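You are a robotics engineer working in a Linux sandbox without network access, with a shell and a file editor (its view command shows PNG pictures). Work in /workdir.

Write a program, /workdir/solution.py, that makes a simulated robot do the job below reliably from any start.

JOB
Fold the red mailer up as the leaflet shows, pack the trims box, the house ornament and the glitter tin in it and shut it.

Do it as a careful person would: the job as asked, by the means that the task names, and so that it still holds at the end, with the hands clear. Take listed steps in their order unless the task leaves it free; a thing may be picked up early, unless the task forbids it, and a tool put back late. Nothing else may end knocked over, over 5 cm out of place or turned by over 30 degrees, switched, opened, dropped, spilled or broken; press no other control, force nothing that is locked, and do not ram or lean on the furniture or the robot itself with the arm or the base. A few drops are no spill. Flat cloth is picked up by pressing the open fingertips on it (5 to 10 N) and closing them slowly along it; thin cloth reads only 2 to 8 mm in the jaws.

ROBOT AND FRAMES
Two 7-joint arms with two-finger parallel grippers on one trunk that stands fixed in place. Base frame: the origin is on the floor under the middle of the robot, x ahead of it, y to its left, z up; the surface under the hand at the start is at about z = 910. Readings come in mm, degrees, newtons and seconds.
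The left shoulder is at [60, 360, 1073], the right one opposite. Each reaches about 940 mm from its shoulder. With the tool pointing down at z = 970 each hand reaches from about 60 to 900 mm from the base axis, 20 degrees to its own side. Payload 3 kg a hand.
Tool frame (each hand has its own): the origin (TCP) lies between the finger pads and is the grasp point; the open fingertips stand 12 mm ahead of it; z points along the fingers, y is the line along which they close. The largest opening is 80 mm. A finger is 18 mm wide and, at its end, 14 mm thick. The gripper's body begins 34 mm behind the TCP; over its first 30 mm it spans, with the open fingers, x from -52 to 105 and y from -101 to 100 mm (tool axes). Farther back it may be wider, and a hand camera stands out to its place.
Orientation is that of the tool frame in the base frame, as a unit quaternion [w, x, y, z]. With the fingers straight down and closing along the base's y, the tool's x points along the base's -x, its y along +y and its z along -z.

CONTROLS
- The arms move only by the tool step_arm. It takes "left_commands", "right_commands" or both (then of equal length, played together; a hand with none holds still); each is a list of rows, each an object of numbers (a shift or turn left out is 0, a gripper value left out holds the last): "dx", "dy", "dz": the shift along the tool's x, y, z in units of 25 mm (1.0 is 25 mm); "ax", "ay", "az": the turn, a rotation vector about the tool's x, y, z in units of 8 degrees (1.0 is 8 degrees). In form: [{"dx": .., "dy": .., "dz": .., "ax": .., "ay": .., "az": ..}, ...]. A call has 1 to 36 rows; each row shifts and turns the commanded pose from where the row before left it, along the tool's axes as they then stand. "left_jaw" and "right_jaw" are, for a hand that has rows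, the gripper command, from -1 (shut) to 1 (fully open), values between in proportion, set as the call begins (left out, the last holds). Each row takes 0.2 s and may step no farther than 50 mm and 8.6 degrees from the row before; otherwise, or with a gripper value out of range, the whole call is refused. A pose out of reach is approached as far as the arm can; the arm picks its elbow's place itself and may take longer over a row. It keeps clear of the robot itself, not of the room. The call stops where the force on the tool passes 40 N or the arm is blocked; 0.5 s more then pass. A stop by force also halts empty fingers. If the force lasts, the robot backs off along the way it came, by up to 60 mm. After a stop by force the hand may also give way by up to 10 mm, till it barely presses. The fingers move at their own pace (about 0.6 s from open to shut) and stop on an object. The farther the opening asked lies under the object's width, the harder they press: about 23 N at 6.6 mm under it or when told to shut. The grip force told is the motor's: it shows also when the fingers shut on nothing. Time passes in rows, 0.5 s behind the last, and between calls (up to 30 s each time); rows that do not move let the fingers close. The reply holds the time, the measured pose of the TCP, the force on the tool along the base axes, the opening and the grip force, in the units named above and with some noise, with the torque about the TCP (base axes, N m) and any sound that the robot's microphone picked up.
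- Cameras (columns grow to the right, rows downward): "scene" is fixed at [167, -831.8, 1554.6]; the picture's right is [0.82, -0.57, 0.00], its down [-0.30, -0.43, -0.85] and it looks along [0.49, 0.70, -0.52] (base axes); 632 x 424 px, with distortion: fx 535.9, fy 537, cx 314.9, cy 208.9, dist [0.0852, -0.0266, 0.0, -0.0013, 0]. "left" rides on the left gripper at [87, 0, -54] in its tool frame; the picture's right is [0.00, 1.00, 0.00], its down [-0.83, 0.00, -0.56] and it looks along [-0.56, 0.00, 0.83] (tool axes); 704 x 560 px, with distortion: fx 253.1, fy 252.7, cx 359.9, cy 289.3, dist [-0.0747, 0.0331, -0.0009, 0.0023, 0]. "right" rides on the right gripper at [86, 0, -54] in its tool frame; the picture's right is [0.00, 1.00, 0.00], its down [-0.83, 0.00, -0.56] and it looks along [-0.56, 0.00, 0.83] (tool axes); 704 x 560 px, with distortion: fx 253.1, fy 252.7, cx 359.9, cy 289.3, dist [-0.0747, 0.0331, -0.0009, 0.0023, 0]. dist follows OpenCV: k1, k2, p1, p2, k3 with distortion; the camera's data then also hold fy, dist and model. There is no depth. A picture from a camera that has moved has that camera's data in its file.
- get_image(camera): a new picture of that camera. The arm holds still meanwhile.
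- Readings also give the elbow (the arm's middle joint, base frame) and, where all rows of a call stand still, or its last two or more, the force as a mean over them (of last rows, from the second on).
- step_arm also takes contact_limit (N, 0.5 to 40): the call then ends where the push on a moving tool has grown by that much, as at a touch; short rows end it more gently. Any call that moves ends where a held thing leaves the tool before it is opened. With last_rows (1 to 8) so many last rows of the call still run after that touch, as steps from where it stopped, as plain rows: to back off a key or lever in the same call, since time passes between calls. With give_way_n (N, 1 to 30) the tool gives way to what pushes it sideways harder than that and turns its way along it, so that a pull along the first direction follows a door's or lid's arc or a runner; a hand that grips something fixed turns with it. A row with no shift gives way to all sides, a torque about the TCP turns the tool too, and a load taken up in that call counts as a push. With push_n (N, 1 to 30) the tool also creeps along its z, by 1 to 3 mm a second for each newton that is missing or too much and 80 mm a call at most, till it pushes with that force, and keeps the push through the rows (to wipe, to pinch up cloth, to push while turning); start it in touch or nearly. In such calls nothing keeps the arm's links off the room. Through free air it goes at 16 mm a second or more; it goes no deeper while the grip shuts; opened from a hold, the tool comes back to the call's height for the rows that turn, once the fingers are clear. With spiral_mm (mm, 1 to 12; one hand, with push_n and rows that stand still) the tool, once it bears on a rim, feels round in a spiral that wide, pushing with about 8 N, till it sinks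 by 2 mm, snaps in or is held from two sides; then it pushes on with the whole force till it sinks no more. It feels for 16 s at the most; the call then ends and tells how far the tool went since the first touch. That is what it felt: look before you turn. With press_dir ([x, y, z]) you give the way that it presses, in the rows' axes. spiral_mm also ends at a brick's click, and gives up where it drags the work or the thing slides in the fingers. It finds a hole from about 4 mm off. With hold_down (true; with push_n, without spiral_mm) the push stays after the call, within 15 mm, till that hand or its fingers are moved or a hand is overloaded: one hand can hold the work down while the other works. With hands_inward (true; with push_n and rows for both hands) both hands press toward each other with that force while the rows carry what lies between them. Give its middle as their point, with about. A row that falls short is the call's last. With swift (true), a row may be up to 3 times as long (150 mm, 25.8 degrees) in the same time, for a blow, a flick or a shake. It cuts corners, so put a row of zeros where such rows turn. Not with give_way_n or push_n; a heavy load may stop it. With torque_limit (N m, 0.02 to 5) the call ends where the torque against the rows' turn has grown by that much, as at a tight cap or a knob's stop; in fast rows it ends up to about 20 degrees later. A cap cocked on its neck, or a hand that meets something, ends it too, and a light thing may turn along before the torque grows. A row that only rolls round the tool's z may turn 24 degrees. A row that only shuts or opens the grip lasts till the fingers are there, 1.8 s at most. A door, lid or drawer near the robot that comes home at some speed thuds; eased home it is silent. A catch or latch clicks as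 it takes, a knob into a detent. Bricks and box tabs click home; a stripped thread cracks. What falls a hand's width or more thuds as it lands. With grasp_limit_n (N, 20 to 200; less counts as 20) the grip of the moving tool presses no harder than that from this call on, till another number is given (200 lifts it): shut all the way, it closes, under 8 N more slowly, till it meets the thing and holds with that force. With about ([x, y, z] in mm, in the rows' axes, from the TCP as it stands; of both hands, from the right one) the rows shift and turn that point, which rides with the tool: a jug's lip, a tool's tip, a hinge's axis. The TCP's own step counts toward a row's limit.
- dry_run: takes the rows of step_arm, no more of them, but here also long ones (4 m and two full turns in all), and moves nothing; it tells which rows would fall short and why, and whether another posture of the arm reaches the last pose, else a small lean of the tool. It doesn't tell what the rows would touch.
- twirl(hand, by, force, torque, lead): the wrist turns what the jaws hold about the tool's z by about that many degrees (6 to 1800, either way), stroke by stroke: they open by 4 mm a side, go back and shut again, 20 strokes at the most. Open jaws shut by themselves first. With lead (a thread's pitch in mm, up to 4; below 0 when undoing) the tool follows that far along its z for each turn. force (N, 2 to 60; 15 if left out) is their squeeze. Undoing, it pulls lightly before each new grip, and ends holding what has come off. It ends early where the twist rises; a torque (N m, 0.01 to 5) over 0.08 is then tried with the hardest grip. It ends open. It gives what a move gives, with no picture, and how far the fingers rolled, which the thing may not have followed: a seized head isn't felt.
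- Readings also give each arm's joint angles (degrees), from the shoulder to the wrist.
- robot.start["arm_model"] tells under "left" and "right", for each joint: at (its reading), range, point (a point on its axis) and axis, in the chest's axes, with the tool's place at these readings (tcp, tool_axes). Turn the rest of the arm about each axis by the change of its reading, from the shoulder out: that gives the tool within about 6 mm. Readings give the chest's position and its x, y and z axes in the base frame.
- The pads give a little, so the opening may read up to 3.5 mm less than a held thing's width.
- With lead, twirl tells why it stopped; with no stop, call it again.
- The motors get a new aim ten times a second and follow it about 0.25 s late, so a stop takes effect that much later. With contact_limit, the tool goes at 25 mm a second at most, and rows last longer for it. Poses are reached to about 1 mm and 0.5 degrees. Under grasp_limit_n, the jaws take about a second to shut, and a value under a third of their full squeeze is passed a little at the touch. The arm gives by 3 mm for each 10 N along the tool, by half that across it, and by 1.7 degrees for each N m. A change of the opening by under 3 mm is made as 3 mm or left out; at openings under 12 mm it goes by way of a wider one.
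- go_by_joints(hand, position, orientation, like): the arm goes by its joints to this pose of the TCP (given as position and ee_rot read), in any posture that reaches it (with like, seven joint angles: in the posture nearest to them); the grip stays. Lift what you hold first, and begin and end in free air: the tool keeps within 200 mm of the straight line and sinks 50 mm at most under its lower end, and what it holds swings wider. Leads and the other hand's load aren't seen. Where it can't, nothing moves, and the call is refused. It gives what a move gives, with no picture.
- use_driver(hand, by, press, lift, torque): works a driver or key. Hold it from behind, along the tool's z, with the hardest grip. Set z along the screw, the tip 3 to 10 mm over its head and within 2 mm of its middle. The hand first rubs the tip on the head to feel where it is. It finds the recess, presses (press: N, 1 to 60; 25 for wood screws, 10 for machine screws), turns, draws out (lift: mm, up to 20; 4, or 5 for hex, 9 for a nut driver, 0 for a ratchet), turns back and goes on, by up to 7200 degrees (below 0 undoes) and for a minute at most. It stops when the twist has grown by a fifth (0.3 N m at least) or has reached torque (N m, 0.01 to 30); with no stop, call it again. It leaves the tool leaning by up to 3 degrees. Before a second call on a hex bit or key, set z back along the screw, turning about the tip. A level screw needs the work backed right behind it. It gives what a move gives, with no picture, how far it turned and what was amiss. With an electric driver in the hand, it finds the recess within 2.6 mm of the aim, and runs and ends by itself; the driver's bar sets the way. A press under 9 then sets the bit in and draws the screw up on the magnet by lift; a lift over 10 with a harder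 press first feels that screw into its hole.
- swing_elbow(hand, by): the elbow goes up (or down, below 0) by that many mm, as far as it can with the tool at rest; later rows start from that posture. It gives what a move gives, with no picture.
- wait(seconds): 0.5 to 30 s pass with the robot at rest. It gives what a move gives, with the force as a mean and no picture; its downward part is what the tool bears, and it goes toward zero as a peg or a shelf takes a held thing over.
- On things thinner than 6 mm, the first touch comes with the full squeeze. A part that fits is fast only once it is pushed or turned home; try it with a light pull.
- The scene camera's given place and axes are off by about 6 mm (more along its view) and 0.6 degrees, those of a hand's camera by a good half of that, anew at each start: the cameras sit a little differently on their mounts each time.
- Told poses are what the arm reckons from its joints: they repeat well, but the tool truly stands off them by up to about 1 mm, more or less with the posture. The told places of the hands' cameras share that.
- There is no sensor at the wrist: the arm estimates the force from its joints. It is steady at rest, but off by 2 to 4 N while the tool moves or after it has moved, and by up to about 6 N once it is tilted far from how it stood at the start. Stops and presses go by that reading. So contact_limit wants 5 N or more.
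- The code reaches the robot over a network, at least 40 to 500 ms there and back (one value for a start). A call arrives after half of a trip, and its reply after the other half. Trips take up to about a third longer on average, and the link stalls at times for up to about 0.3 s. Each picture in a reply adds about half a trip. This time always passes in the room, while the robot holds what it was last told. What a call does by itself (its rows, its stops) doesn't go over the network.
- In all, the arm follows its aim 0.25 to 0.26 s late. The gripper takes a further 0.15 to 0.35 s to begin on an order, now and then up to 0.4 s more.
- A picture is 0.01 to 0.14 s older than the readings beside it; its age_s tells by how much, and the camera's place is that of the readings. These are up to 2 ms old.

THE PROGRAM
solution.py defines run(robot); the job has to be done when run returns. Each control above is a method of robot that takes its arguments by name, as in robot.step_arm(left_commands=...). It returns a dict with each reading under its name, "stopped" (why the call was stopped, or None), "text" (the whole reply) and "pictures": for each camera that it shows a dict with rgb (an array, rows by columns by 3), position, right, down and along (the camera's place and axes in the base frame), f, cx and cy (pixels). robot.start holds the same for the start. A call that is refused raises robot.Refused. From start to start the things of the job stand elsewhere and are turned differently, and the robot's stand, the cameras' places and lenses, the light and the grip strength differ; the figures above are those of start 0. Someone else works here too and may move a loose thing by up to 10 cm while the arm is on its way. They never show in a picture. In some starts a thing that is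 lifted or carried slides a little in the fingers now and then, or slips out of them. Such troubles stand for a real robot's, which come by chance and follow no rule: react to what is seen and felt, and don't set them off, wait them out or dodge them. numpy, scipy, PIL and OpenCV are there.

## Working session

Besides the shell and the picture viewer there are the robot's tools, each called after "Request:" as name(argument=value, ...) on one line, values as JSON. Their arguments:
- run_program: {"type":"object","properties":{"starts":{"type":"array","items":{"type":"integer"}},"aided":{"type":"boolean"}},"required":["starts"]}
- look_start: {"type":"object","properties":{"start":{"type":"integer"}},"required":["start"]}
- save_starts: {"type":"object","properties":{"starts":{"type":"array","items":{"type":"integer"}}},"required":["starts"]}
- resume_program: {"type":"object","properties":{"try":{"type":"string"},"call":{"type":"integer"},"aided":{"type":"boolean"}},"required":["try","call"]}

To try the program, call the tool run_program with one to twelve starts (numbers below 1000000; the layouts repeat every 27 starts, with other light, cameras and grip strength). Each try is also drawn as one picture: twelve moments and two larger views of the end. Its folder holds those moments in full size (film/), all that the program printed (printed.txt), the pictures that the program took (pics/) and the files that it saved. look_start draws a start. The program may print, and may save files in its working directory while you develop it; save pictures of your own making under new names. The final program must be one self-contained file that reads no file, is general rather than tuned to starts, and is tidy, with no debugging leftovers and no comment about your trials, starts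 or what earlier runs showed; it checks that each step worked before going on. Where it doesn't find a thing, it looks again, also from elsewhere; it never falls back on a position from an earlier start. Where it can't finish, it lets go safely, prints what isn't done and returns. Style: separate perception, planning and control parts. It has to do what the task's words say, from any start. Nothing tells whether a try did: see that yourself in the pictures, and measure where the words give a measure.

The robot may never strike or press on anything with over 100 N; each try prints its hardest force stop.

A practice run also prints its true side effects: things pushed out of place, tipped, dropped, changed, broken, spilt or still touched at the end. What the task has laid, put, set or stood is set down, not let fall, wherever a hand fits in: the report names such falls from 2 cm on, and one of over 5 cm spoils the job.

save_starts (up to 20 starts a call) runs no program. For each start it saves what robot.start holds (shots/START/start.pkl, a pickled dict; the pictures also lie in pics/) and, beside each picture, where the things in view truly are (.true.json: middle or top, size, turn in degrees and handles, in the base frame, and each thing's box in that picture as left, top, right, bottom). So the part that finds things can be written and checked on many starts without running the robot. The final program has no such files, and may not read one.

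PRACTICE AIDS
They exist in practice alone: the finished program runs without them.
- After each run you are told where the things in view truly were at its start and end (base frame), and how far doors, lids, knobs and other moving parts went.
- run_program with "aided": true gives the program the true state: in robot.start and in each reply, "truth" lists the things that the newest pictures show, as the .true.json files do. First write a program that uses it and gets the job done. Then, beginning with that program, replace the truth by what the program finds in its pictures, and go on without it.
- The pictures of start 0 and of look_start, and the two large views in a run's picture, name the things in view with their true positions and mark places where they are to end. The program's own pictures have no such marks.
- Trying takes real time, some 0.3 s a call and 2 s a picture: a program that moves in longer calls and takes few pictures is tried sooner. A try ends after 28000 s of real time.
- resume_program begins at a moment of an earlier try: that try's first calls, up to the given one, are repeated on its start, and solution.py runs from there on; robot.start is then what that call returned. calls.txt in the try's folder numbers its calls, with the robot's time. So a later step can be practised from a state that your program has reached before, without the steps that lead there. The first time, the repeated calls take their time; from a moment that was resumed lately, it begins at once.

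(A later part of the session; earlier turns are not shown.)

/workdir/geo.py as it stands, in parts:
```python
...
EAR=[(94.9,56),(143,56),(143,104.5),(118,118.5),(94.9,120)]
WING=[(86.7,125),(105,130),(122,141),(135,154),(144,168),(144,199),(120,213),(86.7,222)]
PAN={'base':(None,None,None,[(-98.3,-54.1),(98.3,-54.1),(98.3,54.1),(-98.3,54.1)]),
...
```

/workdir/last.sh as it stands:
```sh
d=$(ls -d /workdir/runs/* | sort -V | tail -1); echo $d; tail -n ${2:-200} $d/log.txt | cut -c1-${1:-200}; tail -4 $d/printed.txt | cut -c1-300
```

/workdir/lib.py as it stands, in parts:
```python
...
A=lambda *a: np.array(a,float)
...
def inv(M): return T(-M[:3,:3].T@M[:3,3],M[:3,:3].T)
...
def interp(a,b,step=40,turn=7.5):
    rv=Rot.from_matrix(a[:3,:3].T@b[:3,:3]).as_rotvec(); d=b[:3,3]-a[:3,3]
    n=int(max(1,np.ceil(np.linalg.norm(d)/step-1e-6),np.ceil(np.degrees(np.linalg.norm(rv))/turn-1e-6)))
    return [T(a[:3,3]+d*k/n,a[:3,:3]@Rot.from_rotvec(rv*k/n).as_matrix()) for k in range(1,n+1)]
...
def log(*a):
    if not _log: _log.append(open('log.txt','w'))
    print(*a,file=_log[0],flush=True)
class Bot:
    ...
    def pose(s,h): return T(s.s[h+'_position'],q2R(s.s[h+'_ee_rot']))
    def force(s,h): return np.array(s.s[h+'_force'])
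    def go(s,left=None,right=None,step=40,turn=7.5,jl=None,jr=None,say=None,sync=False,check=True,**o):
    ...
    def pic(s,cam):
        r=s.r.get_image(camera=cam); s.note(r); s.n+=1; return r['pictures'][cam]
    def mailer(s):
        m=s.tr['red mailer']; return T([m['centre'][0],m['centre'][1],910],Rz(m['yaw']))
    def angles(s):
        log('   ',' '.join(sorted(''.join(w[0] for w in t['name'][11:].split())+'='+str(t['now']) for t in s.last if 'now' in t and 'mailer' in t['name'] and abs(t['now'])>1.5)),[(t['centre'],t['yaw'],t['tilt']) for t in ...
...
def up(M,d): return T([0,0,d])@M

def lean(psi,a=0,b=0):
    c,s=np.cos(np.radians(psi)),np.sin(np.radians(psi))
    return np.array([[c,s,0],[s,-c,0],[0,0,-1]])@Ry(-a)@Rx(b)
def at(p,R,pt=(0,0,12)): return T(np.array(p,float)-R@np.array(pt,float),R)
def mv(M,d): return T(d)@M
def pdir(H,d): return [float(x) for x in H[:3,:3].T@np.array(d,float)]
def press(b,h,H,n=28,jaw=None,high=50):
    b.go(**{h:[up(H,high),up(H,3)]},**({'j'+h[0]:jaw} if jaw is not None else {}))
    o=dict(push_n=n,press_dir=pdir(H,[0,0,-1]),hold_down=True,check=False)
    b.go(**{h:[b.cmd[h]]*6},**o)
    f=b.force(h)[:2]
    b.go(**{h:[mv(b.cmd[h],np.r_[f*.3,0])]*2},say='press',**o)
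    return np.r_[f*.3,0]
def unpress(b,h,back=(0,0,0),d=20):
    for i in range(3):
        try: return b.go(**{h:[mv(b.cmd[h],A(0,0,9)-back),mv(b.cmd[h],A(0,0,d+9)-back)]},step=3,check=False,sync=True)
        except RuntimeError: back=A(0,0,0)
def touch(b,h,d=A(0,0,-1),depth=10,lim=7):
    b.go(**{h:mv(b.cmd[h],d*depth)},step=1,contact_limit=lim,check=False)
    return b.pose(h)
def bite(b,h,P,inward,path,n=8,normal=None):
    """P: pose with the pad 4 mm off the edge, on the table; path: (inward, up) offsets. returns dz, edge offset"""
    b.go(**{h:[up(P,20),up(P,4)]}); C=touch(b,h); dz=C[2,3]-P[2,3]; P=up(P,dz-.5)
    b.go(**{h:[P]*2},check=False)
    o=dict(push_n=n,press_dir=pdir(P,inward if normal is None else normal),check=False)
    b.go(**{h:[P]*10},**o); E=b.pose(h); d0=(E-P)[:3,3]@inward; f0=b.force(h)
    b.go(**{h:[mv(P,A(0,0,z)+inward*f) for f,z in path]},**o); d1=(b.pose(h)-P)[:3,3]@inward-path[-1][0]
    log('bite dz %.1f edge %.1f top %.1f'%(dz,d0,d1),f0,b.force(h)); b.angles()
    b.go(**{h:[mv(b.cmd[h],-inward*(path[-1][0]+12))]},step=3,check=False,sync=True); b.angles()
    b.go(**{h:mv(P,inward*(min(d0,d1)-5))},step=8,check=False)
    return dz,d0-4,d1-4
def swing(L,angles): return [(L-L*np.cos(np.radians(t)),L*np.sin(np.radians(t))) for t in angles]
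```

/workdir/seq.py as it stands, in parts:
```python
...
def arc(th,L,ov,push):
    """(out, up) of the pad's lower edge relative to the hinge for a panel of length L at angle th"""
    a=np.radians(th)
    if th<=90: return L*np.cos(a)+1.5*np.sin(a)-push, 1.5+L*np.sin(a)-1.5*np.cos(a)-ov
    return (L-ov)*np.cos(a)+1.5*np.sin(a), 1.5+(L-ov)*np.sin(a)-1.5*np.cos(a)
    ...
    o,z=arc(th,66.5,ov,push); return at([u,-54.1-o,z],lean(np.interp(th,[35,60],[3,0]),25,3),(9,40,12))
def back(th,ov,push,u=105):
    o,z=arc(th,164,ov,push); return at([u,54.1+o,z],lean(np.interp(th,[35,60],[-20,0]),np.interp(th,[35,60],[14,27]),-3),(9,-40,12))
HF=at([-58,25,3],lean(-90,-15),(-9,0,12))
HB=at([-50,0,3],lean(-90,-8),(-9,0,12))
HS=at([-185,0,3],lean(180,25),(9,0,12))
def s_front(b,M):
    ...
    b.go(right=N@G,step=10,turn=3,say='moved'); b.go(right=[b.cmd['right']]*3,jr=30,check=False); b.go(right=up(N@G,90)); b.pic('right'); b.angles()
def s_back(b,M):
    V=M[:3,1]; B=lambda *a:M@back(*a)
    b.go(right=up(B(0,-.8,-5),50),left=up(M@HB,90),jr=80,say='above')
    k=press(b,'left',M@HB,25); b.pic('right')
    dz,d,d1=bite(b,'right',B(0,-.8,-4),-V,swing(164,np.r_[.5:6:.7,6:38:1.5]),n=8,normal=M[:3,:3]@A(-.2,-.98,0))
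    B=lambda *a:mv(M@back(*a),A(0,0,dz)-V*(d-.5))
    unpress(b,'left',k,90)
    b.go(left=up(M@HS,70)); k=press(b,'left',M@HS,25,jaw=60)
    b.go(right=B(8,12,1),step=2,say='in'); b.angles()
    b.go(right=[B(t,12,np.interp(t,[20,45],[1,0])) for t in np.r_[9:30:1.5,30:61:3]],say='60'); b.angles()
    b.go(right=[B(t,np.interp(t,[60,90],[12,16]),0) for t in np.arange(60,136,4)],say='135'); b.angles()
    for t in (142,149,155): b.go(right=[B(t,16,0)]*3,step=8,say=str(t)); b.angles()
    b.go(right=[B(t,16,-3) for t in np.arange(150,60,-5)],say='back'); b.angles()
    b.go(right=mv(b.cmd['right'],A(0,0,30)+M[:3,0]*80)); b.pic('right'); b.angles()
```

View /workdir/view/a.png

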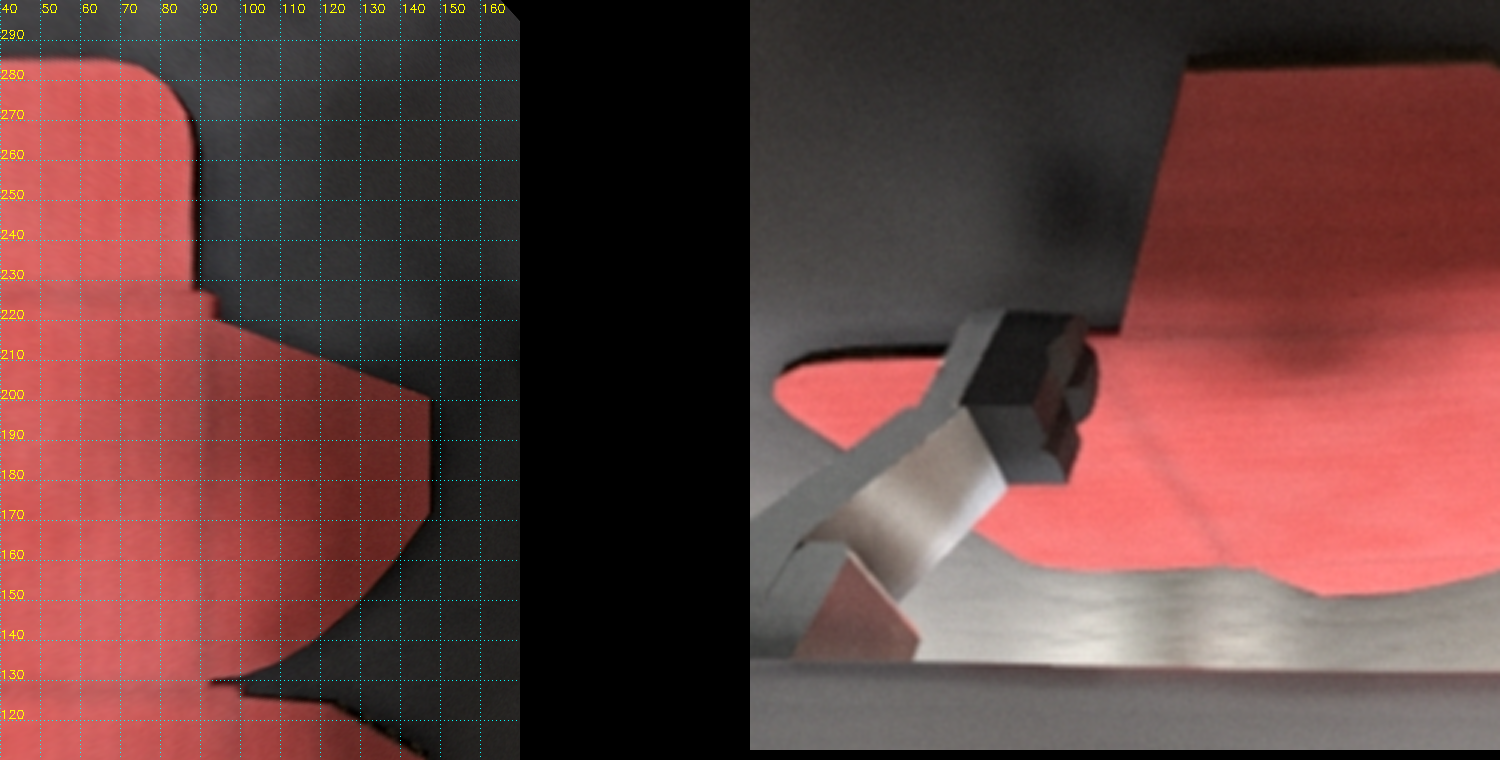

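```bash
cd /workdir && python3 - <<'E'
s=open('seq.py').read()
s=s.replace("[35,60],[-20,0]","[35,60],[-25,0]").replace("def back(th,ov,push,u=105):\n    o,z=arc(th,164,ov,push)","def back(th,ov,push,u=109):\n    o,z=arc(th,158.5,ov,push)").replace("swing(164,","swing(158.5,").replace("A(-.2,-.98,0))","A(-.26,-.966,0),sink=3)")
open('seq.py','w').write(s)
s=open('lib.py').read()
s=s.replace("normal=None):","normal=None,sink=.5):").replace("P=up(P,dz-.5)","P=up(P,dz)")
s=s.replace("b.go(**{h:[P]*10},**o)","b.go(**{h:[up(P,-sink*min(1,k/6)) for k in range(1,11)]},**o); log(inv(P)@b.pose(h)@[0,0,0,1])")
s=s.replace("[mv(P,A(0,0,z)+inward*f) for f,z in path]","[mv(P,A(0,0,z-sink)+inward*f) for f,z in path]")
open('lib.py','w').write(s)
s=open('geo.py').read()
s=s.replace("(144,199),(120,213),(86.7,222)","(144,200),(89,220),(86.7,220)")
open('geo.py','w').write(s)
E
```

```text
(no output)
```

Request:
resume_program(try="026_start2", call=43, aided=true)

```text
start 2: the program ran to its end; ended at 160 s after 40 calls; force stops 0; side effects: mailer left inner is still touched; picture: runs/030_start2/film.png
truly, at the start (base frame, mm): red mailer middle [630.0, 126.0, 911.0], turned -92.0 degrees; trims box middle [798.0, -95.0, 919.0], turned 25.0 degrees; red mailer inside top [634.0, 126.0, 913.0], turned -92.0 degrees; house ornament middle [500.0, -160.0, 919.0], turned -166.0 degrees; glitter tin middle [640.0, -185.0, 919.0], turned -36.0 degrees; red door gable middle [502.0, -350.0, 975.0], turned -135.0 degrees; window wall middle [442.0, -290.0, 949.0], turned -135.0 degrees; window wall middle [472.0, -320.0, 949.0], turned -135.0 degrees; snowy tree middle [565.0, -257.0, 957.0], turned -90.0 degrees; blue window gable middle [531.0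, -380.0, 975.0], turned -135.0 degrees; red mailer left front ear middle [546.0, 248.0, 911.0], turned to -0.0 degrees (shut 90.0, open 0.0); red mailer front wall middle [542.0, 129.0, 911.0], turned to 0.0 degrees (shut 90.0, open 0.0); snowy tree middle [618.0, -310.0, 957.0], turned -90.0 degrees; red mailer left outer wall middle [633.0, 259.0, 911.0], turned to -0.0 degrees (shut 90.0, open 0.0); wall holder middle [487.0, -335.0, 919.0], turned -135.0 degrees; red mailer left wall top middle [634.0, 296.0, 911.0], turned to 0.0 degrees (shut 90.0, open 0.0)
truly, at the end (base frame, mm): red mailer middle [593.0, 126.0, 912.0], turned -90.0 degrees; trims box middle [798.0, -95.0, 919.0], turned 25.0 degrees; red mailer inside top [597.0, 126.0, 913.0], turned -90.0 degrees; house ornament middle [500.0, -160.0, 919.0], turned -166.0 degrees; glitter tin middle [640.0, -185.0, 919.0], turned -36.0 degrees; red mailer left wall top middle [594.0, 296.0, 911.0], turned to -0.9 degrees (shut 90.0, open 0.0); red mailer left inner wall middle [594.0, 333.0, 911.0], turned to 1.1 degrees (shut 90.0, open 0.0); red mailer left outer wall middle [594.0, 259.0, 912.0], turned to -0.0 degrees (shut 90.0, open 0.0); red mailer left front ear middle [533.0, 245.0, 943.0], turned to -1.2 degrees (shut 90.0, open 0.0); red mailer left back ear middle [680.0, 245.0, 912.0], turned to 0.0 degrees (shut 90.0, open 0.0); dishwasher tablet middle [620.0, 460.0, 917.0], turned -66.0 degrees; red mailer right back ear middle [679.0, 7.0, 912.0], turned to 0.0 degrees (shut 90.0, open 0.0); red mailer left lid wing middle [768.0, 237.0, 912.0], turned to -0.1 degrees (shut 90.0, open 0.0); red mailer front wall middle [533.0, 127.0, 945.0], turned to 79.0 degrees (shut 90.0, open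 0.0); red mailer right wall top middle [592.0, -44.0, 912.0], turned to -0.0 degrees (shut 90.0, open 0.0); red mailer right inner wall middle [592.0, -80.0, 912.0], turned to -0.0 degrees (shut 90.0, open 0.0)
truly, parts that move: red mailer left front ear turns from 90 (shut) to 0 (open) degrees: -0 at the start, -1.2 to -0 on the way, -1.2 at the end; red mailer front wall turns from 90 (shut) to 0 (open) degrees: 0 at the start, 0 to 80.5 on the way, 79 at the end; red mailer left outer wall turns from 90 (shut) to 0 (open) degrees: -0 at the start, -0.1 to -0 on the way, -0 at the end; red mailer left wall top turns from 90 (shut) to 0 (open) degrees: 0 at the start, -0.9 to 0 on the way, -0.9 at the end; red mailer right front ear turns from 90 (shut) to 0 (open) degrees: -1.2 at the start, -1.2 to -1.2 on the way, -1.2 at the end; red mailer right outer wall turns from 90 (shut) to 0 (open) degrees: 0.1 at the start, 0 to 0.1 on the way, 0 at the end; red mailer right wall top turns from 90 (shut) to 0 (open) degrees: -0 at the start, -0 to -0 on the way, -0 at the end; red mailer back wall turns from 90 (shut) to 0 (open) degrees: -0 at the start, -0 to -0 on the way, -0 at the end
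```

```bash
cd /workdir && sh last.sh 130
```

```text
/workdir/runs/030_start2
#3 t=80.7 above l p[ 586.7  178.2 1015.9] e[-0.1  2.2 -0.2] 0.5 F[-2.2  1.6 -1.2] w80.0 r p[778.6  37.9 976.9] e[ 0.4 -0.5  0.3] 0
#7 t=86.3 press l p[587.  178.2 926.2] e[ 3.7  1.4 -2.9] 1.3 F[-1.8 -0.3 21.3] w80.0 
#11 t=92.0 None r p[777.6  37.4 926.7] e[ 0.4 -1.   6.1] 0.2 F[-0.7  1.5  0.5] w80.0 STOP
[1.8 4.7 0.2 1. ]
bite dz 0.1 edge 5.0 top 31.9 [ 8.1 -0.6  3.3] [-0.4  0.9  0.7]
    fw=80.4 [([593.0, 126.0, 911.0], -90.0, 0)]
    fw=80.4 [([593.0, 126.0, 911.0], -90.0, 0)]
#23 t=129.2 press l p[594.2 308.  927.7] e[ 3.1  0.9 -3. ] 0.3 F[-0.8 -2.2 23.5] w60.0 
#25 t=131.9 in r p[772.   38.4 935.3] e[ 1.6 -0.  -0.7] 0.2 F[-0.7  1.2  0.9] w80.0 
     [([593.0, 126.0, 912.0], -90.0, 0)]
#27 t=138.6 60 r p[ 690.4   18.5 1052.5] e[ 1.6 -0.1 -0.2] 0.5 F[0.  1.6 0.7] w80.0 
     [([593.0, 126.0, 912.0], -90.0, 0)]
#29 t=143.8 135 r p[ 515.6   18.7 1034. ] e[ 1.6  0.1 -1.1] 0.5 F[-0.1  1.4  1.1] w80.0 
    fw=80.4 [([593.0, 126.0, 912.0], -90.0, 0)]
#31 t=146.3 142 r p[ 498.3   18.9 1016.5] e[ 1.4  0.3 -0.6] 0.4 F[0.  1.6 1.6] w80.0 
    fw=80.4 [([593.0, 126.0, 912.0], -90.0, 0)]
#33 t=148.8 149 r p[ 488.6   18.8 1002. ] e[ 1.7  0.2 -0.9] 0.4 F[0.7 1.6 2.6] w80.0 
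    fw=80.4 [([593.0, 126.0, 912.0], -90.0, 0)]
#35 t=151.0 155 r p[481.2  19.1 991.2] e[1.4 0.5 1.4] 0.7 F[-0.1  2.3  7.5] w79.8 
    fw=78.2 [([593.0, 126.0, 912.0], -90.0, 0)]
#37 t=156.7 back r p[ 681.5   17.9 1054.9] e[ 1.9 -0.7 -0.3] 0.5 F[-0.5  1.6  0.5] w80.0 
     [([593.0, 126.0, 912.0], -90.0, 0)]
    fw=79.0 [([593.0, 126.0, 912.0], -90.0, 0)]
```

```bash
cd /workdir && cat > solution.py <<'E'
import sys; sys.path.insert(0,'/workdir')
from seq import *
def run(robot):
    b=Bot(robot); b.pic('right'); M=b.mailer(); V=M[:3,1]; h='right'; b.go(right=[up(b.cmd[h],10)],sync=True,check=False)
    def rep(t):
        Q=inv(M)@b.pose(h); log(t,(Q@[*pt,1])[:3],'other %.1f'%((Q@[pt[0],-pt[1],12,1])[2]),b.force(h),[b.tr['red mailer '+n]['now'] for n in('back wall','lid','right lid wing','tuck flap') if 'red mailer '+n in b.tr])
    for p,R,pt,d in(([109,217,.8],lean(-25,14,-3),(9,-40,12),(-.34,-.94,0)),([112,216,.8],lean(-20,0,-2.5),(0,-40,12),(-.34,-.94,0)),([148,185,.8],lean(-90,0,-2.5),(0,-40,12),(-1,0,0))):
        P=M@at(p,R,pt); d=M[:3,:3]@A(*d)
        b.go(**{h:[up(b.cmd[h],10),up(P,20),up(P,4)]}); b.pic('right'); C=touch(b,h); rep('touch'); dz=C[2,3]-P[2,3]; P=up(P,dz-1)
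        b.go(**{h:[P]*2},check=False)
        o=dict(push_n=8,press_dir=pdir(P,d),check=False)
        b.go(**{h:[up(P,-2*min(1,k/6)) for k in range(1,11)]},**o); rep('in')
        for i in range(6):
            b.go(**{h:[up(b.cmd[h],.5),up(b.cmd[h],1.)]},**o); rep('up')
        b.go(**{h:[mv(b.cmd[h],-d*15+A(0,0,10))]},step=3,check=False,sync=True)
E
```

```text
(no output)
```

Request:
resume_program(try="030_start2", call=51, aided=true)

```text
start 2: the program crashed; ended at 110 s after 16 calls; force stops 0; side effects: mailer is still touched; mailer left side is still touched; picture: runs/031_start2/film.png
truly, at the start (base frame, mm): red mailer middle [630.0, 126.0, 911.0], turned -92.0 degrees; trims box middle [798.0, -95.0, 919.0], turned 25.0 degrees; red mailer inside top [634.0, 126.0, 913.0], turned -92.0 degrees; house ornament middle [500.0, -160.0, 919.0], turned -166.0 degrees; glitter tin middle [640.0, -185.0, 919.0], turned -36.0 degrees; red door gable middle [502.0, -350.0, 975.0], turned -135.0 degrees; window wall middle [442.0, -290.0, 949.0], turned -135.0 degrees; window wall middle [472.0, -320.0, 949.0], turned -135.0 degrees; snowy tree middle [565.0, -257.0, 957.0], turned -90.0 degrees; blue window gable middle [531.0, -380.0, 975.0], turned -135.0 degrees; red mailer left front ear middle [546.0, 248.0, 911.0], turned to -0.0 degrees (shut 90.0, open 0.0); red mailer front wall middle [542.0, 129.0, 911.0], turned to 0.0 degrees (shut 90.0, open 0.0); snowy tree middle [618.0, -310.0, 957.0], turned -90.0 degrees; red mailer left outer wall middle [633.0, 259.0, 911.0], turned to -0.0 degrees (shut 90.0, open 0.0); wall holder middle [487.0, -335.0, 919.0], turned -135.0 degrees; red mailer left wall top middle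 [634.0, 296.0, 911.0], turned to 0.0 degrees (shut 90.0, open 0.0)
truly, at the end (base frame, mm): red mailer middle [593.0, 126.0, 911.0], turned -90.0 degrees; trims box middle [798.0, -95.0, 919.0], turned 25.0 degrees; red mailer inside top [597.0, 126.0, 913.0], turned -90.0 degrees; house ornament middle [500.0, -160.0, 919.0], turned -166.0 degrees; glitter tin middle [640.0, -185.0, 919.0], turned -36.0 degrees; red mailer right lid wing middle [767.0, 13.0, 912.0], turned to 0.5 degrees (shut 90.0, open 0.0); red mailer front wall middle [533.0, 126.0, 945.0], turned to 80.4 degrees (shut 90.0, open 0.0); red mailer left outer wall middle [594.0, 259.0, 911.0], turned to 0.0 degrees (shut 90.0, open 0.0); red mailer left front ear middle [534.0, 245.0, 944.0], turned to -1.2 degrees (shut 90.0, open 0.0); red mailer lid middle [768.0, 125.0, 912.0], turned to 0.3 degrees (shut 90.0, open 0.0); red mailer back wall middle [681.0, 126.0, 911.0], turned to 0.0 degrees (shut 90.0, open 0.0); red mailer right back ear middle [679.0, 7.0, 912.0], turned to 0.0 degrees (shut 90.0, open 0.0); red mailer tuck flap middle [850.0, 125.0, 912.0], turned to 0.0 degrees (shut 90.0, open 0.0); red mailer left back ear middle [680.0, 245.0, 912.0], turned to 0.0 degrees (shut 90.0, open 0.0); red mailer left wall top middle [594.0, 296.0, 912.0], turned to 0.0 degrees (shut 90.0, open 0.0); red mailer left inner wall middle [594.0, 333.0, 912.0], turned to -0.0 degrees (shut 90.0, open 0.0)
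truly, parts that move: red mailer left front ear turns from 90 (shut) to 0 (open) degrees: -0 at the start, -1.2 to -0 on the way, -1.2 at the end; red mailer front wall turns from 90 (shut) to 0 (open) degrees: 0 at the start, 0 to 80.5 on the way, 80.4 at the end; red mailer left outer wall turns from 90 (shut) to 0 (open) degrees: -0 at the start, -0 to -0 on the way, 0 at the end; red mailer left wall top turns from 90 (shut) to 0 (open) degrees: 0 at the start, 0 to 0 on the way, 0 at the end; red mailer right front ear turns from 90 (shut) to 0 (open) degrees: -1.2 at the start, -1.2 to -1.2 on the way, -1.2 at the end; red mailer right outer wall turns from 90 (shut) to 0 (open) degrees: 0.1 at the start, 0.1 to 0.1 on the way, 0.1 at the end; red mailer right wall top turns from 90 (shut) to 0 (open) degrees: -0 at the start, -0 to -0 on the way, -0 at the end; red mailer back wall turns from 90 (shut) to 0 (open) degrees: -0 at the start, -0 to 0.9 on the way, 0 at the end
Traceback (most recent call last):
  File "solution.py", line 9, in run
    b.go(**{h:[up(b.cmd[h],10),up(P,20),up(P,4)]}); b.pic('right'); C=touch(b,h); rep('touch'); dz=C[2,3]-P[2,3]; P=up(P,dz-1)
    ~~~~^^^^^^^^^^^^^^^^^^^^^^^^^^^^^^^^^^^^^^^^^^
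  File "/workdir/lib.py", line 49, in go
    if d['text']!='every row is in reach': raise RuntimeError('reach')
                                           ^^^^^^^^^^^^^^^^^^^^^^^^^^^
RuntimeError: reach
```

```bash
cd /workdir && sh last.sh 130 | grep -v "^#"
```

```text
/workdir/runs/031_start2
touch [109.5 217.8   0.8] other 4.0 [-2.1  1.9  6.3] [0.0, 0.0, 0.0, -0.0]
in [108.5 212.6   1.1] other 4.1 [8.2 0.7 3.8] [0.0, -0.0, -0.0, 0.0]
up [108.5 212.4   1.1] other 4.2 [ 7.9 -0.4  3. ] [0.0, -0.0, 0.0, 0.0]
up [109.1 211.6   0.9] other 4.3 [ 7.6 -1.2  1.5] [0.0, -0.0, 0.1, 0.0]
up [109.5 211.1   1. ] other 4.4 [ 8.1 -1.2  0.4] [0.0, -0.0, 0.1, 0.0]
up [109.8 211.1   2. ] other 5.4 [ 7.  -1.9  0.2] [0.3, -0.0, 0.2, 0.0]
up [109.7 211.2   2.9] other 6.3 [ 7.4 -2.   0.2] [0.6, 0.0, 0.2, 0.0]
up [109.6 210.9   4.1] other 7.5 [ 7.1 -2.4  0.2] [0.9, 0.3, 0.4, 0.0]
DRY None right hand would fall short: row 3 (row 3: the arm is stretched; short by 6.0 mm and 7.0 degrees; no clear posture reache
  File "/workdir/lib.py", line 49, in go
    if d['text']!='every row is in reach': raise RuntimeError('reach')
                                           ^^^^^^^^^^^^^^^^^^^^^^^^^^^
RuntimeError: reach
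```

```bash
cd /workdir && cat >> lib.py <<'E'
def mirror(P,s=-1): return P if s>0 else np.diag([-1.,1,1,1])@P@np.diag([1.,-1,1,1])
E
cat > solution.py <<'E'
import sys; sys.path.insert(0,'/workdir')
from seq import *
def run(robot):
    b=Bot(robot); b.pic('right'); M=b.mailer(); V=M[:3,1]; h='left'
    H=M@mirror(HB); b.go(right=up(H,90),jr=80); b.go(left=M@mirror(at([109,217,60],lean(-25,14,-3),(9,-40,12))))
    press(b,'right',H,25); b.pic(h)
    def rep():
        Q=mirror(inv(M)@b.pose(h)); return f"{(Q@[*pt,1])[:3]} o{(Q@[pt[0],-pt[1],12,1])[2]:.1f} F{b.force(h)} "+str([b.tr['red mailer '+n]['now'] for n in('back wall','lid','left lid wing') if 'red mailer '+n in b.tr])
    for p,R,pt,d,w in(([109,217,.8],lean(-25,14,-3),(9,-40,12),(-.34,-.94,0),80),([121,212.5,.2],lean(0,-3,-.7),(-9,-37,12),(-.3,-.95,0),74)):
      for n,rate in((5,2),(8,.6),(8,2),(11,2)):
        P=M@mirror(at(p,R,pt)); d1=M[:3,:3]@(A(*d)*[-1,1,1])
        b.go(**{h:[up(P,12),up(P,4)]},jl=w,check=False); C=touch(b,h); dz=C[2,3]-P[2,3]; P=up(P,dz-.5)
        b.go(**{h:[P]*2},check=False)
        o=dict(push_n=n,press_dir=pdir(P,d1),check=False)
        b.go(**{h:[up(P,-.25*n*min(1,k/6)) for k in range(1,11)]},**o); log(n,rate,'in',rep())
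        b.go(**{h:up(P,10)},step=rate,**o); log('     up',rep())
        b.go(**{h:[mv(b.cmd[h],-d1*15+A(0,0,5))]},step=5,check=False,sync=True)
E
```

```text
(no output)
```

Request:
resume_program(try="026_start2", call=43, aided=true)

```text
start 2: the program ran to its end; ended at 197 s after 58 calls; force stops 0; side effects: mailer is still touched; mailer right side is still touched; picture: runs/032_start2/film.png
truly, at the start (base frame, mm): red mailer middle [630.0, 126.0, 911.0], turned -92.0 degrees; trims box middle [798.0, -95.0, 919.0], turned 25.0 degrees; red mailer inside top [634.0, 126.0, 913.0], turned -92.0 degrees; house ornament middle [500.0, -160.0, 919.0], turned -166.0 degrees; glitter tin middle [640.0, -185.0, 919.0], turned -36.0 degrees; red door gable middle [502.0, -350.0, 975.0], turned -135.0 degrees; window wall middle [442.0, -290.0, 949.0], turned -135.0 degrees; window wall middle [472.0, -320.0, 949.0], turned -135.0 degrees; snowy tree middle [565.0, -257.0, 957.0], turned -90.0 degrees; blue window gable middle [531.0, -380.0, 975.0], turned -135.0 degrees; red mailer left front ear middle [546.0, 248.0, 911.0], turned to -0.0 degrees (shut 90.0, open 0.0); red mailer front wall middle [542.0, 129.0, 911.0], turned to 0.0 degrees (shut 90.0, open 0.0); snowy tree middle [618.0, -310.0, 957.0], turned -90.0 degrees; red mailer left outer wall middle [633.0, 259.0, 911.0], turned to -0.0 degrees (shut 90.0, open 0.0); wall holder middle [487.0, -335.0, 919.0], turned -135.0 degrees; red mailer left wall top middle [634.0, 296.0, 911.0], turned to 0.0 degrees (shut 90.0, open 0.0)
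truly, at the end (base frame, mm): red mailer middle [591.0, 125.0, 911.0], turned -88.0 degrees; trims box middle [798.0, -95.0, 919.0], turned 25.0 degrees; red mailer inside top [595.0, 126.0, 913.0], turned -88.0 degrees; house ornament middle [500.0, -160.0, 919.0], turned -166.0 degrees; glitter tin middle [640.0, -185.0, 919.0], turned -36.0 degrees; red mailer left lid wing middle [762.0, 243.0, 912.0], turned to 1.3 degrees (shut 90.0, open 0.0); red mailer front wall middle [531.0, 124.0, 945.0], turned to 80.4 degrees (shut 90.0, open 0.0); red mailer right outer wall middle [595.0, -7.0, 911.0], turned to 0.0 degrees (shut 90.0, open 0.0); red mailer right front ear middle [535.0, 5.0, 944.0], turned to -1.1 degrees (shut 90.0, open 0.0); red mailer left back ear middle [674.0, 247.0, 912.0], turned to 0.0 degrees (shut 90.0, open 0.0); red mailer back wall middle [679.0, 128.0, 912.0], turned to 0.0 degrees (shut 90.0, open 0.0); red mailer right back ear middle [681.0, 9.0, 912.0], turned to 0.0 degrees (shut 90.0, open 0.0); red mailer right wall top middle [596.0, -44.0, 912.0], turned to -0.0 degrees (shut 90.0, open 0.0); red mailer lid middle [765.0, 131.0, 912.0], turned to -0.1 degrees (shut 90.0, open 0.0); red mailer tuck flap middle [848.0, 133.0, 912.0], turned to 0.0 degrees (shut 90.0, open 0.0); red mailer right inner wall middle [597.0, -81.0, 912.0], turned to -0.0 degrees (shut 90.0, open 0.0)
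truly, parts that move: red mailer left front ear turns from 90 (shut) to 0 (open) degrees: -0 at the start, -1.2 to -0 on the way, -1.2 at the end; red mailer front wall turns from 90 (shut) to 0 (open) degrees: 0 at the start, 0 to 80.5 on the way, 80.4 at the end; red mailer left outer wall turns from 90 (shut) to 0 (open) degrees: -0 at the start, -0 to -0 on the way, 0 at the end; red mailer left wall top turns from 90 (shut) to 0 (open) degrees: 0 at the start, 0 to 0 on the way, 0 at the end; red mailer right front ear turns from 90 (shut) to 0 (open) degrees: -1.2 at the start, -1.2 to -1.1 on the way, -1.1 at the end; red mailer right outer wall turns from 90 (shut) to 0 (open) degrees: 0.1 at the start, 0 to 0.1 on the way, 0 at the end; red mailer right wall top turns from 90 (shut) to 0 (open) degrees: -0 at the start, -0 to -0 on the way, -0 at the end; red mailer back wall turns from 90 (shut) to 0 (open) degrees: -0 at the start, -0 to 2.7 on the way, 0 at the end
```

```bash
cd /workdir && sh last.sh 130 | grep -v "^#"
```

```text
/workdir/runs/032_start2
5 2 in [108.  213.6   1.4] o4.9 F[4.2 4.  3. ] [0.0, -0.0, -0.0]
     up [108.3 212.8   9.3] o13.3 F[ 3.6  4.8 -2.4] [2.1, 1.1, 0.8]
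8 0.6 in [108.7 212.9   1.4] o4.6 F[6.9 3.3 4.2] [0.0, 0.0, 0.8]
     up [110.6 210.2  10.2] o14.4 F[ 6.5  4.8 -0.7] [2.5, 1.4, 1.1]
8 2 in [107.4 211.5   1.4] o4.9 F[6.  2.4 3.3] [0.0, -0.0, 0.7]
     up [107.6 210.4  10.2] o14.4 F[ 8.4  2.5 -2.1] [2.4, 1.4, 1.2]
11 2 in [106.6 211.3   1.1] o4.3 F[12.1  4.6  3.4] [0.0, -0.0, 0.7]
     up [107.2 210.1  11.1] o14.8 F[ 7.8  4.  -1.1] [2.5, 1.8, 1.2]
5 2 in [119.4 205.7   1. ] o1.5 F[2.5 3.3 1.2] [0.0, -0.0, -0.0]
     up [119.5 205.1  11.8] o12.4 F[ 2.8  1.6 -1.7] [2.7, 1.6, 1.6]
8 0.6 in [119.7 204.7   1.3] o1.5 F[ 7.4  3.4 -0.5] [0.0, -0.0, -0.0]
     up [120.3 203.8  12. ] o12.3 F[ 7.7  5.2 -0.7] [2.5, 2.1, 1.9]
8 2 in [119.5 204.6   1.5] o1.5 F[6.4 3.8 4.7] [0.0, -0.0, -0.0]
     up [119.8 203.4  12.9] o13.0 F[ 7.   5.3 -1.4] [2.5, 2.4, 1.6]
11 2 in [120.  204.1   2.1] o2.1 F[10.4  3.4  3.9] [0.0, -0.0, -0.0]
     up [120.8 202.5  11.9] o12.5 F[ 9.   6.1 -0.2] [2.1, 2.4, 1.8]
```

```bash
cd /workdir && python3 - <<'E'
s=open('seq.py').read()
i=s.index('def s_back')
s=s[:i]+'''def s_back(b,M):
    V=M[:3,1]; B=lambda *a:M@mirror(back(*a))
    b.go(right=up(M@mirror(HB),90),jr=80); b.go(left=up(B(0,-.8,-5),50),say='above')
    k=press(b,'right',M@mirror(HB),25); b.pic('left')
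    dz,d,d1=bite(b,'left',B(0,-.8,-4),-V,swing(158.5,np.r_[.5:6:.7,6:38:1.5]),n=7,normal=M[:3,:3]@A(.26,-.966,0),sink=2)
    B=lambda *a:mv(M@mirror(back(*a)),A(0,0,dz)-V*(d-.5))
    unpress(b,'right',k,90)
    b.go(right=up(M@mirror(HS),70)); k=press(b,'right',M@mirror(HS),25,jaw=60)
    b.go(left=B(6,12,1),step=2,say='in'); b.angles()
    b.go(left=[B(t,12,np.interp(t,[20,45],[1,0])) for t in np.r_[7:30:1.5,30:61:3]],say='60'); b.angles()
    b.go(left=[B(t,np.interp(t,[60,90],[12,16]),0) for t in np.arange(60,136,4)],say='135'); b.angles()
    for t in (142,149,155,160): b.go(left=[B(t,16,0)]*3,step=8,say=str(t)); b.angles()
    b.go(left=[B(t,16,-3) for t in np.arange(155,60,-5)],say='back'); b.angles()
    b.go(left=mv(b.cmd['left'],A(0,0,30)-M[:3,0]*80)); b.pic('left'); b.angles()
'''
s=s.replace("HS=at([-185,0,3],lean(180,25)","HS=at([-185,0,3],lean(180,15)")
open('seq.py','w').write(s)
E
cat > solution.py <<'E'
import sys; sys.path.insert(0,'/workdir')
from seq import *
def run(robot):
    b=Bot(robot); b.pic('right'); s_back(b,b.mailer())
E
```

```text
(no output)
```

Request:
resume_program(try="026_start2", call=43, aided=true)

```text
start 2: the program ran to its end; ended at 165 s after 44 calls; force stops 0; side effects: mailer right inner is still touched; picture: runs/033_start2/film.png
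truly, at the start (base frame, mm): red mailer middle [630.0, 126.0, 911.0], turned -92.0 degrees; trims box middle [798.0, -95.0, 919.0], turned 25.0 degrees; red mailer inside top [634.0, 126.0, 913.0], turned -92.0 degrees; house ornament middle [500.0, -160.0, 919.0], turned -166.0 degrees; glitter tin middle [640.0, -185.0, 919.0], turned -36.0 degrees; red door gable middle [502.0, -350.0, 975.0], turned -135.0 degrees; window wall middle [442.0, -290.0, 949.0], turned -135.0 degrees; window wall middle [472.0, -320.0, 949.0], turned -135.0 degrees; snowy tree middle [565.0, -257.0, 957.0], turned -90.0 degrees; blue window gable middle [531.0, -380.0, 975.0], turned -135.0 degrees; red mailer left front ear middle [546.0, 248.0, 911.0], turned to -0.0 degrees (shut 90.0, open 0.0); red mailer front wall middle [542.0, 129.0, 911.0], turned to 0.0 degrees (shut 90.0, open 0.0); snowy tree middle [618.0, -310.0, 957.0], turned -90.0 degrees; red mailer left outer wall middle [633.0, 259.0, 911.0], turned to -0.0 degrees (shut 90.0, open 0.0); wall holder middle [487.0, -335.0, 919.0], turned -135.0 degrees; red mailer left wall top middle [634.0, 296.0, 911.0], turned to 0.0 degrees (shut 90.0, open 0.0)
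truly, at the end (base frame, mm): red mailer middle [594.0, 126.0, 912.0], turned -90.0 degrees; trims box middle [798.0, -95.0, 919.0], turned 25.0 degrees; red mailer inside top [598.0, 126.0, 913.0], turned -90.0 degrees; house ornament middle [500.0, -160.0, 919.0], turned -166.0 degrees; glitter tin middle [640.0, -185.0, 919.0], turned -36.0 degrees; red mailer right wall top middle [595.0, -44.0, 911.0], turned to -0.5 degrees (shut 90.0, open 0.0); red mailer right inner wall middle [596.0, -81.0, 911.0], turned to 1.1 degrees (shut 90.0, open 0.0); red mailer right outer wall middle [595.0, -7.0, 912.0], turned to -0.7 degrees (shut 90.0, open 0.0); red mailer right front ear middle [534.0, 7.0, 944.0], turned to -1.2 degrees (shut 90.0, open 0.0); red mailer right back ear middle [682.0, 8.0, 912.0], turned to 0.1 degrees (shut 90.0, open 0.0); red mailer left back ear middle [680.0, 245.0, 912.0], turned to 0.8 degrees (shut 90.0, open 0.0); red mailer right lid wing middle [769.0, 15.0, 912.0], turned to 0.0 degrees (shut 90.0, open 0.0); red mailer front wall middle [533.0, 126.0, 945.0], turned to 78.1 degrees (shut 90.0, open 0.0); red mailer left wall top middle [593.0, 296.0, 912.0], turned to -0.0 degrees (shut 90.0, open 0.0); red mailer left inner wall middle [593.0, 333.0, 913.0], turned to -0.0 degrees (shut 90.0, open 0.0); red mailer back wall middle [682.0, 127.0, 912.0], turned to 0.1 degrees (shut 90.0, open 0.0)
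truly, parts that move: red mailer left front ear turns from 90 (shut) to 0 (open) degrees: -0 at the start, -1.4 to -0 on the way, 0 at the end; red mailer front wall turns from 90 (shut) to 0 (open) degrees: 0 at the start, 0 to 80.5 on the way, 78.1 at the end; red mailer left outer wall turns from 90 (shut) to 0 (open) degrees: -0 at the start, -0 to 1.1 on the way, 0.7 at the end; red mailer left wall top turns from 90 (shut) to 0 (open) degrees: 0 at the start, 0 to 0 on the way, -0 at the end; red mailer right front ear turns from 90 (shut) to 0 (open) degrees: -1.2 at the start, -1.2 to -1.2 on the way, -1.2 at the end; red mailer right outer wall turns from 90 (shut) to 0 (open) degrees: 0.1 at the start, -3.2 to 0.1 on the way, -0.7 at the end; red mailer right wall top turns from 90 (shut) to 0 (open) degrees: -0 at the start, -0.7 to 0.9 on the way, -0.5 at the end; red mailer back wall turns from 90 (shut) to 0 (open) degrees: -0 at the start, -0 to 0.2 on the way, 0.1 at the end
```

```bash
cd /workdir && sh last.sh 130
```

```text
/workdir/runs/033_start2
#5 t=85.2 above l p[778.4 216.  977.3] e[0.2 2.4 0.7] 0.3 F[-1.7  1.2 -0.6] w80.0 
#9 t=90.8 press r p[587.1  75.7 926. ] e[ 2.6  1.4 -3.1] 0.8 F[ 0.7  2.  23. ] w80.0 
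#13 t=96.9 None l p[777.2 216.4 926.8] e[-0.   2.8  6.2] 0.5 F[-2.   1.1  0. ] w80.0 STOP
[ 1.  -3.8 -0.1  1. ]
bite dz 0.2 edge 3.8 top 18.3 [9.5 2.1 4.2] [-1.1  0.3 -2. ]
    fw=80.4 [([594.0, 126.0, 911.0], -90.0, 0)]
    fw=80.4 [([594.0, 126.0, 911.0], -90.0, 0)]
#25 t=133.0 press r p[595.  -53.8 926.6] e[ 3.   0.3 -3.3] 0.3 F[ 0.   1.7 23.6] w60.5 
#27 t=135.2 in l p[772.2 212.9 931. ] e[ 0.  -0.7  0.4] 0.1 F[-0.2  0.1 -0.3] w80.0 
     [([594.0, 126.0, 912.0], -90.0, 0)]
#29 t=141.9 60 l p[ 689.3  232.9 1053.7] e[-0.7 -0.5  0.9] 0.3 F[-1.1 -1.8 -0.4] w80.0 
     [([594.0, 126.0, 912.0], -90.0, 0)]
#31 t=147.2 135 l p[ 514.9  233.6 1035.3] e[-0.3  0.2  0.1] 0.3 F[ 0.   0.3 -0.4] w80.0 
    fw=80.4 [([594.0, 126.0, 912.0], -90.0, 0)]
#33 t=149.7 142 l p[ 498.   233.  1017.7] e[-0.1 -0.4  0.5] 0.3 F[-1.1  0.2  0. ] w80.0 
    fw=80.4 [([594.0, 126.0, 912.0], -90.0, 0)]
#35 t=152.2 149 l p[ 487.7  233.7 1003. ] e[-0.4  0.3  0. ] 0.3 F[-0.6 -0.6  1.7] w80.0 
    fw=80.4 [([594.0, 126.0, 912.0], -90.0, 0)]
#37 t=154.5 155 l p[481.1 233.6 991.6] e[0.1 0.2 1.7] 0.5 F[-1.2 -1.8  5.1] w79.8 
    fw=78.9 [([594.0, 126.0, 912.0], -90.0, 0)]
#39 t=156.8 160 l p[476.7 234.1 986.2] e[0.6 0.7 7.8] 1.9 F[-6.  -0.8 19.6] w78.9 
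    fw=74.8 riw=1.6 row=-3.2 [([594.0, 126.0, 913.0], -90.0, 1)]
#41 t=161.9 back l p[ 680.6  232.7 1055.7] e[-0.2 -0.7  0.4] 0.2 F[-3.5  1.  -1.5] w80.0 
     [([594.0, 126.0, 912.0], -90.0, 0)]
    fw=78.1 [([594.0, 126.0, 912.0], -90.0, 0)]
```

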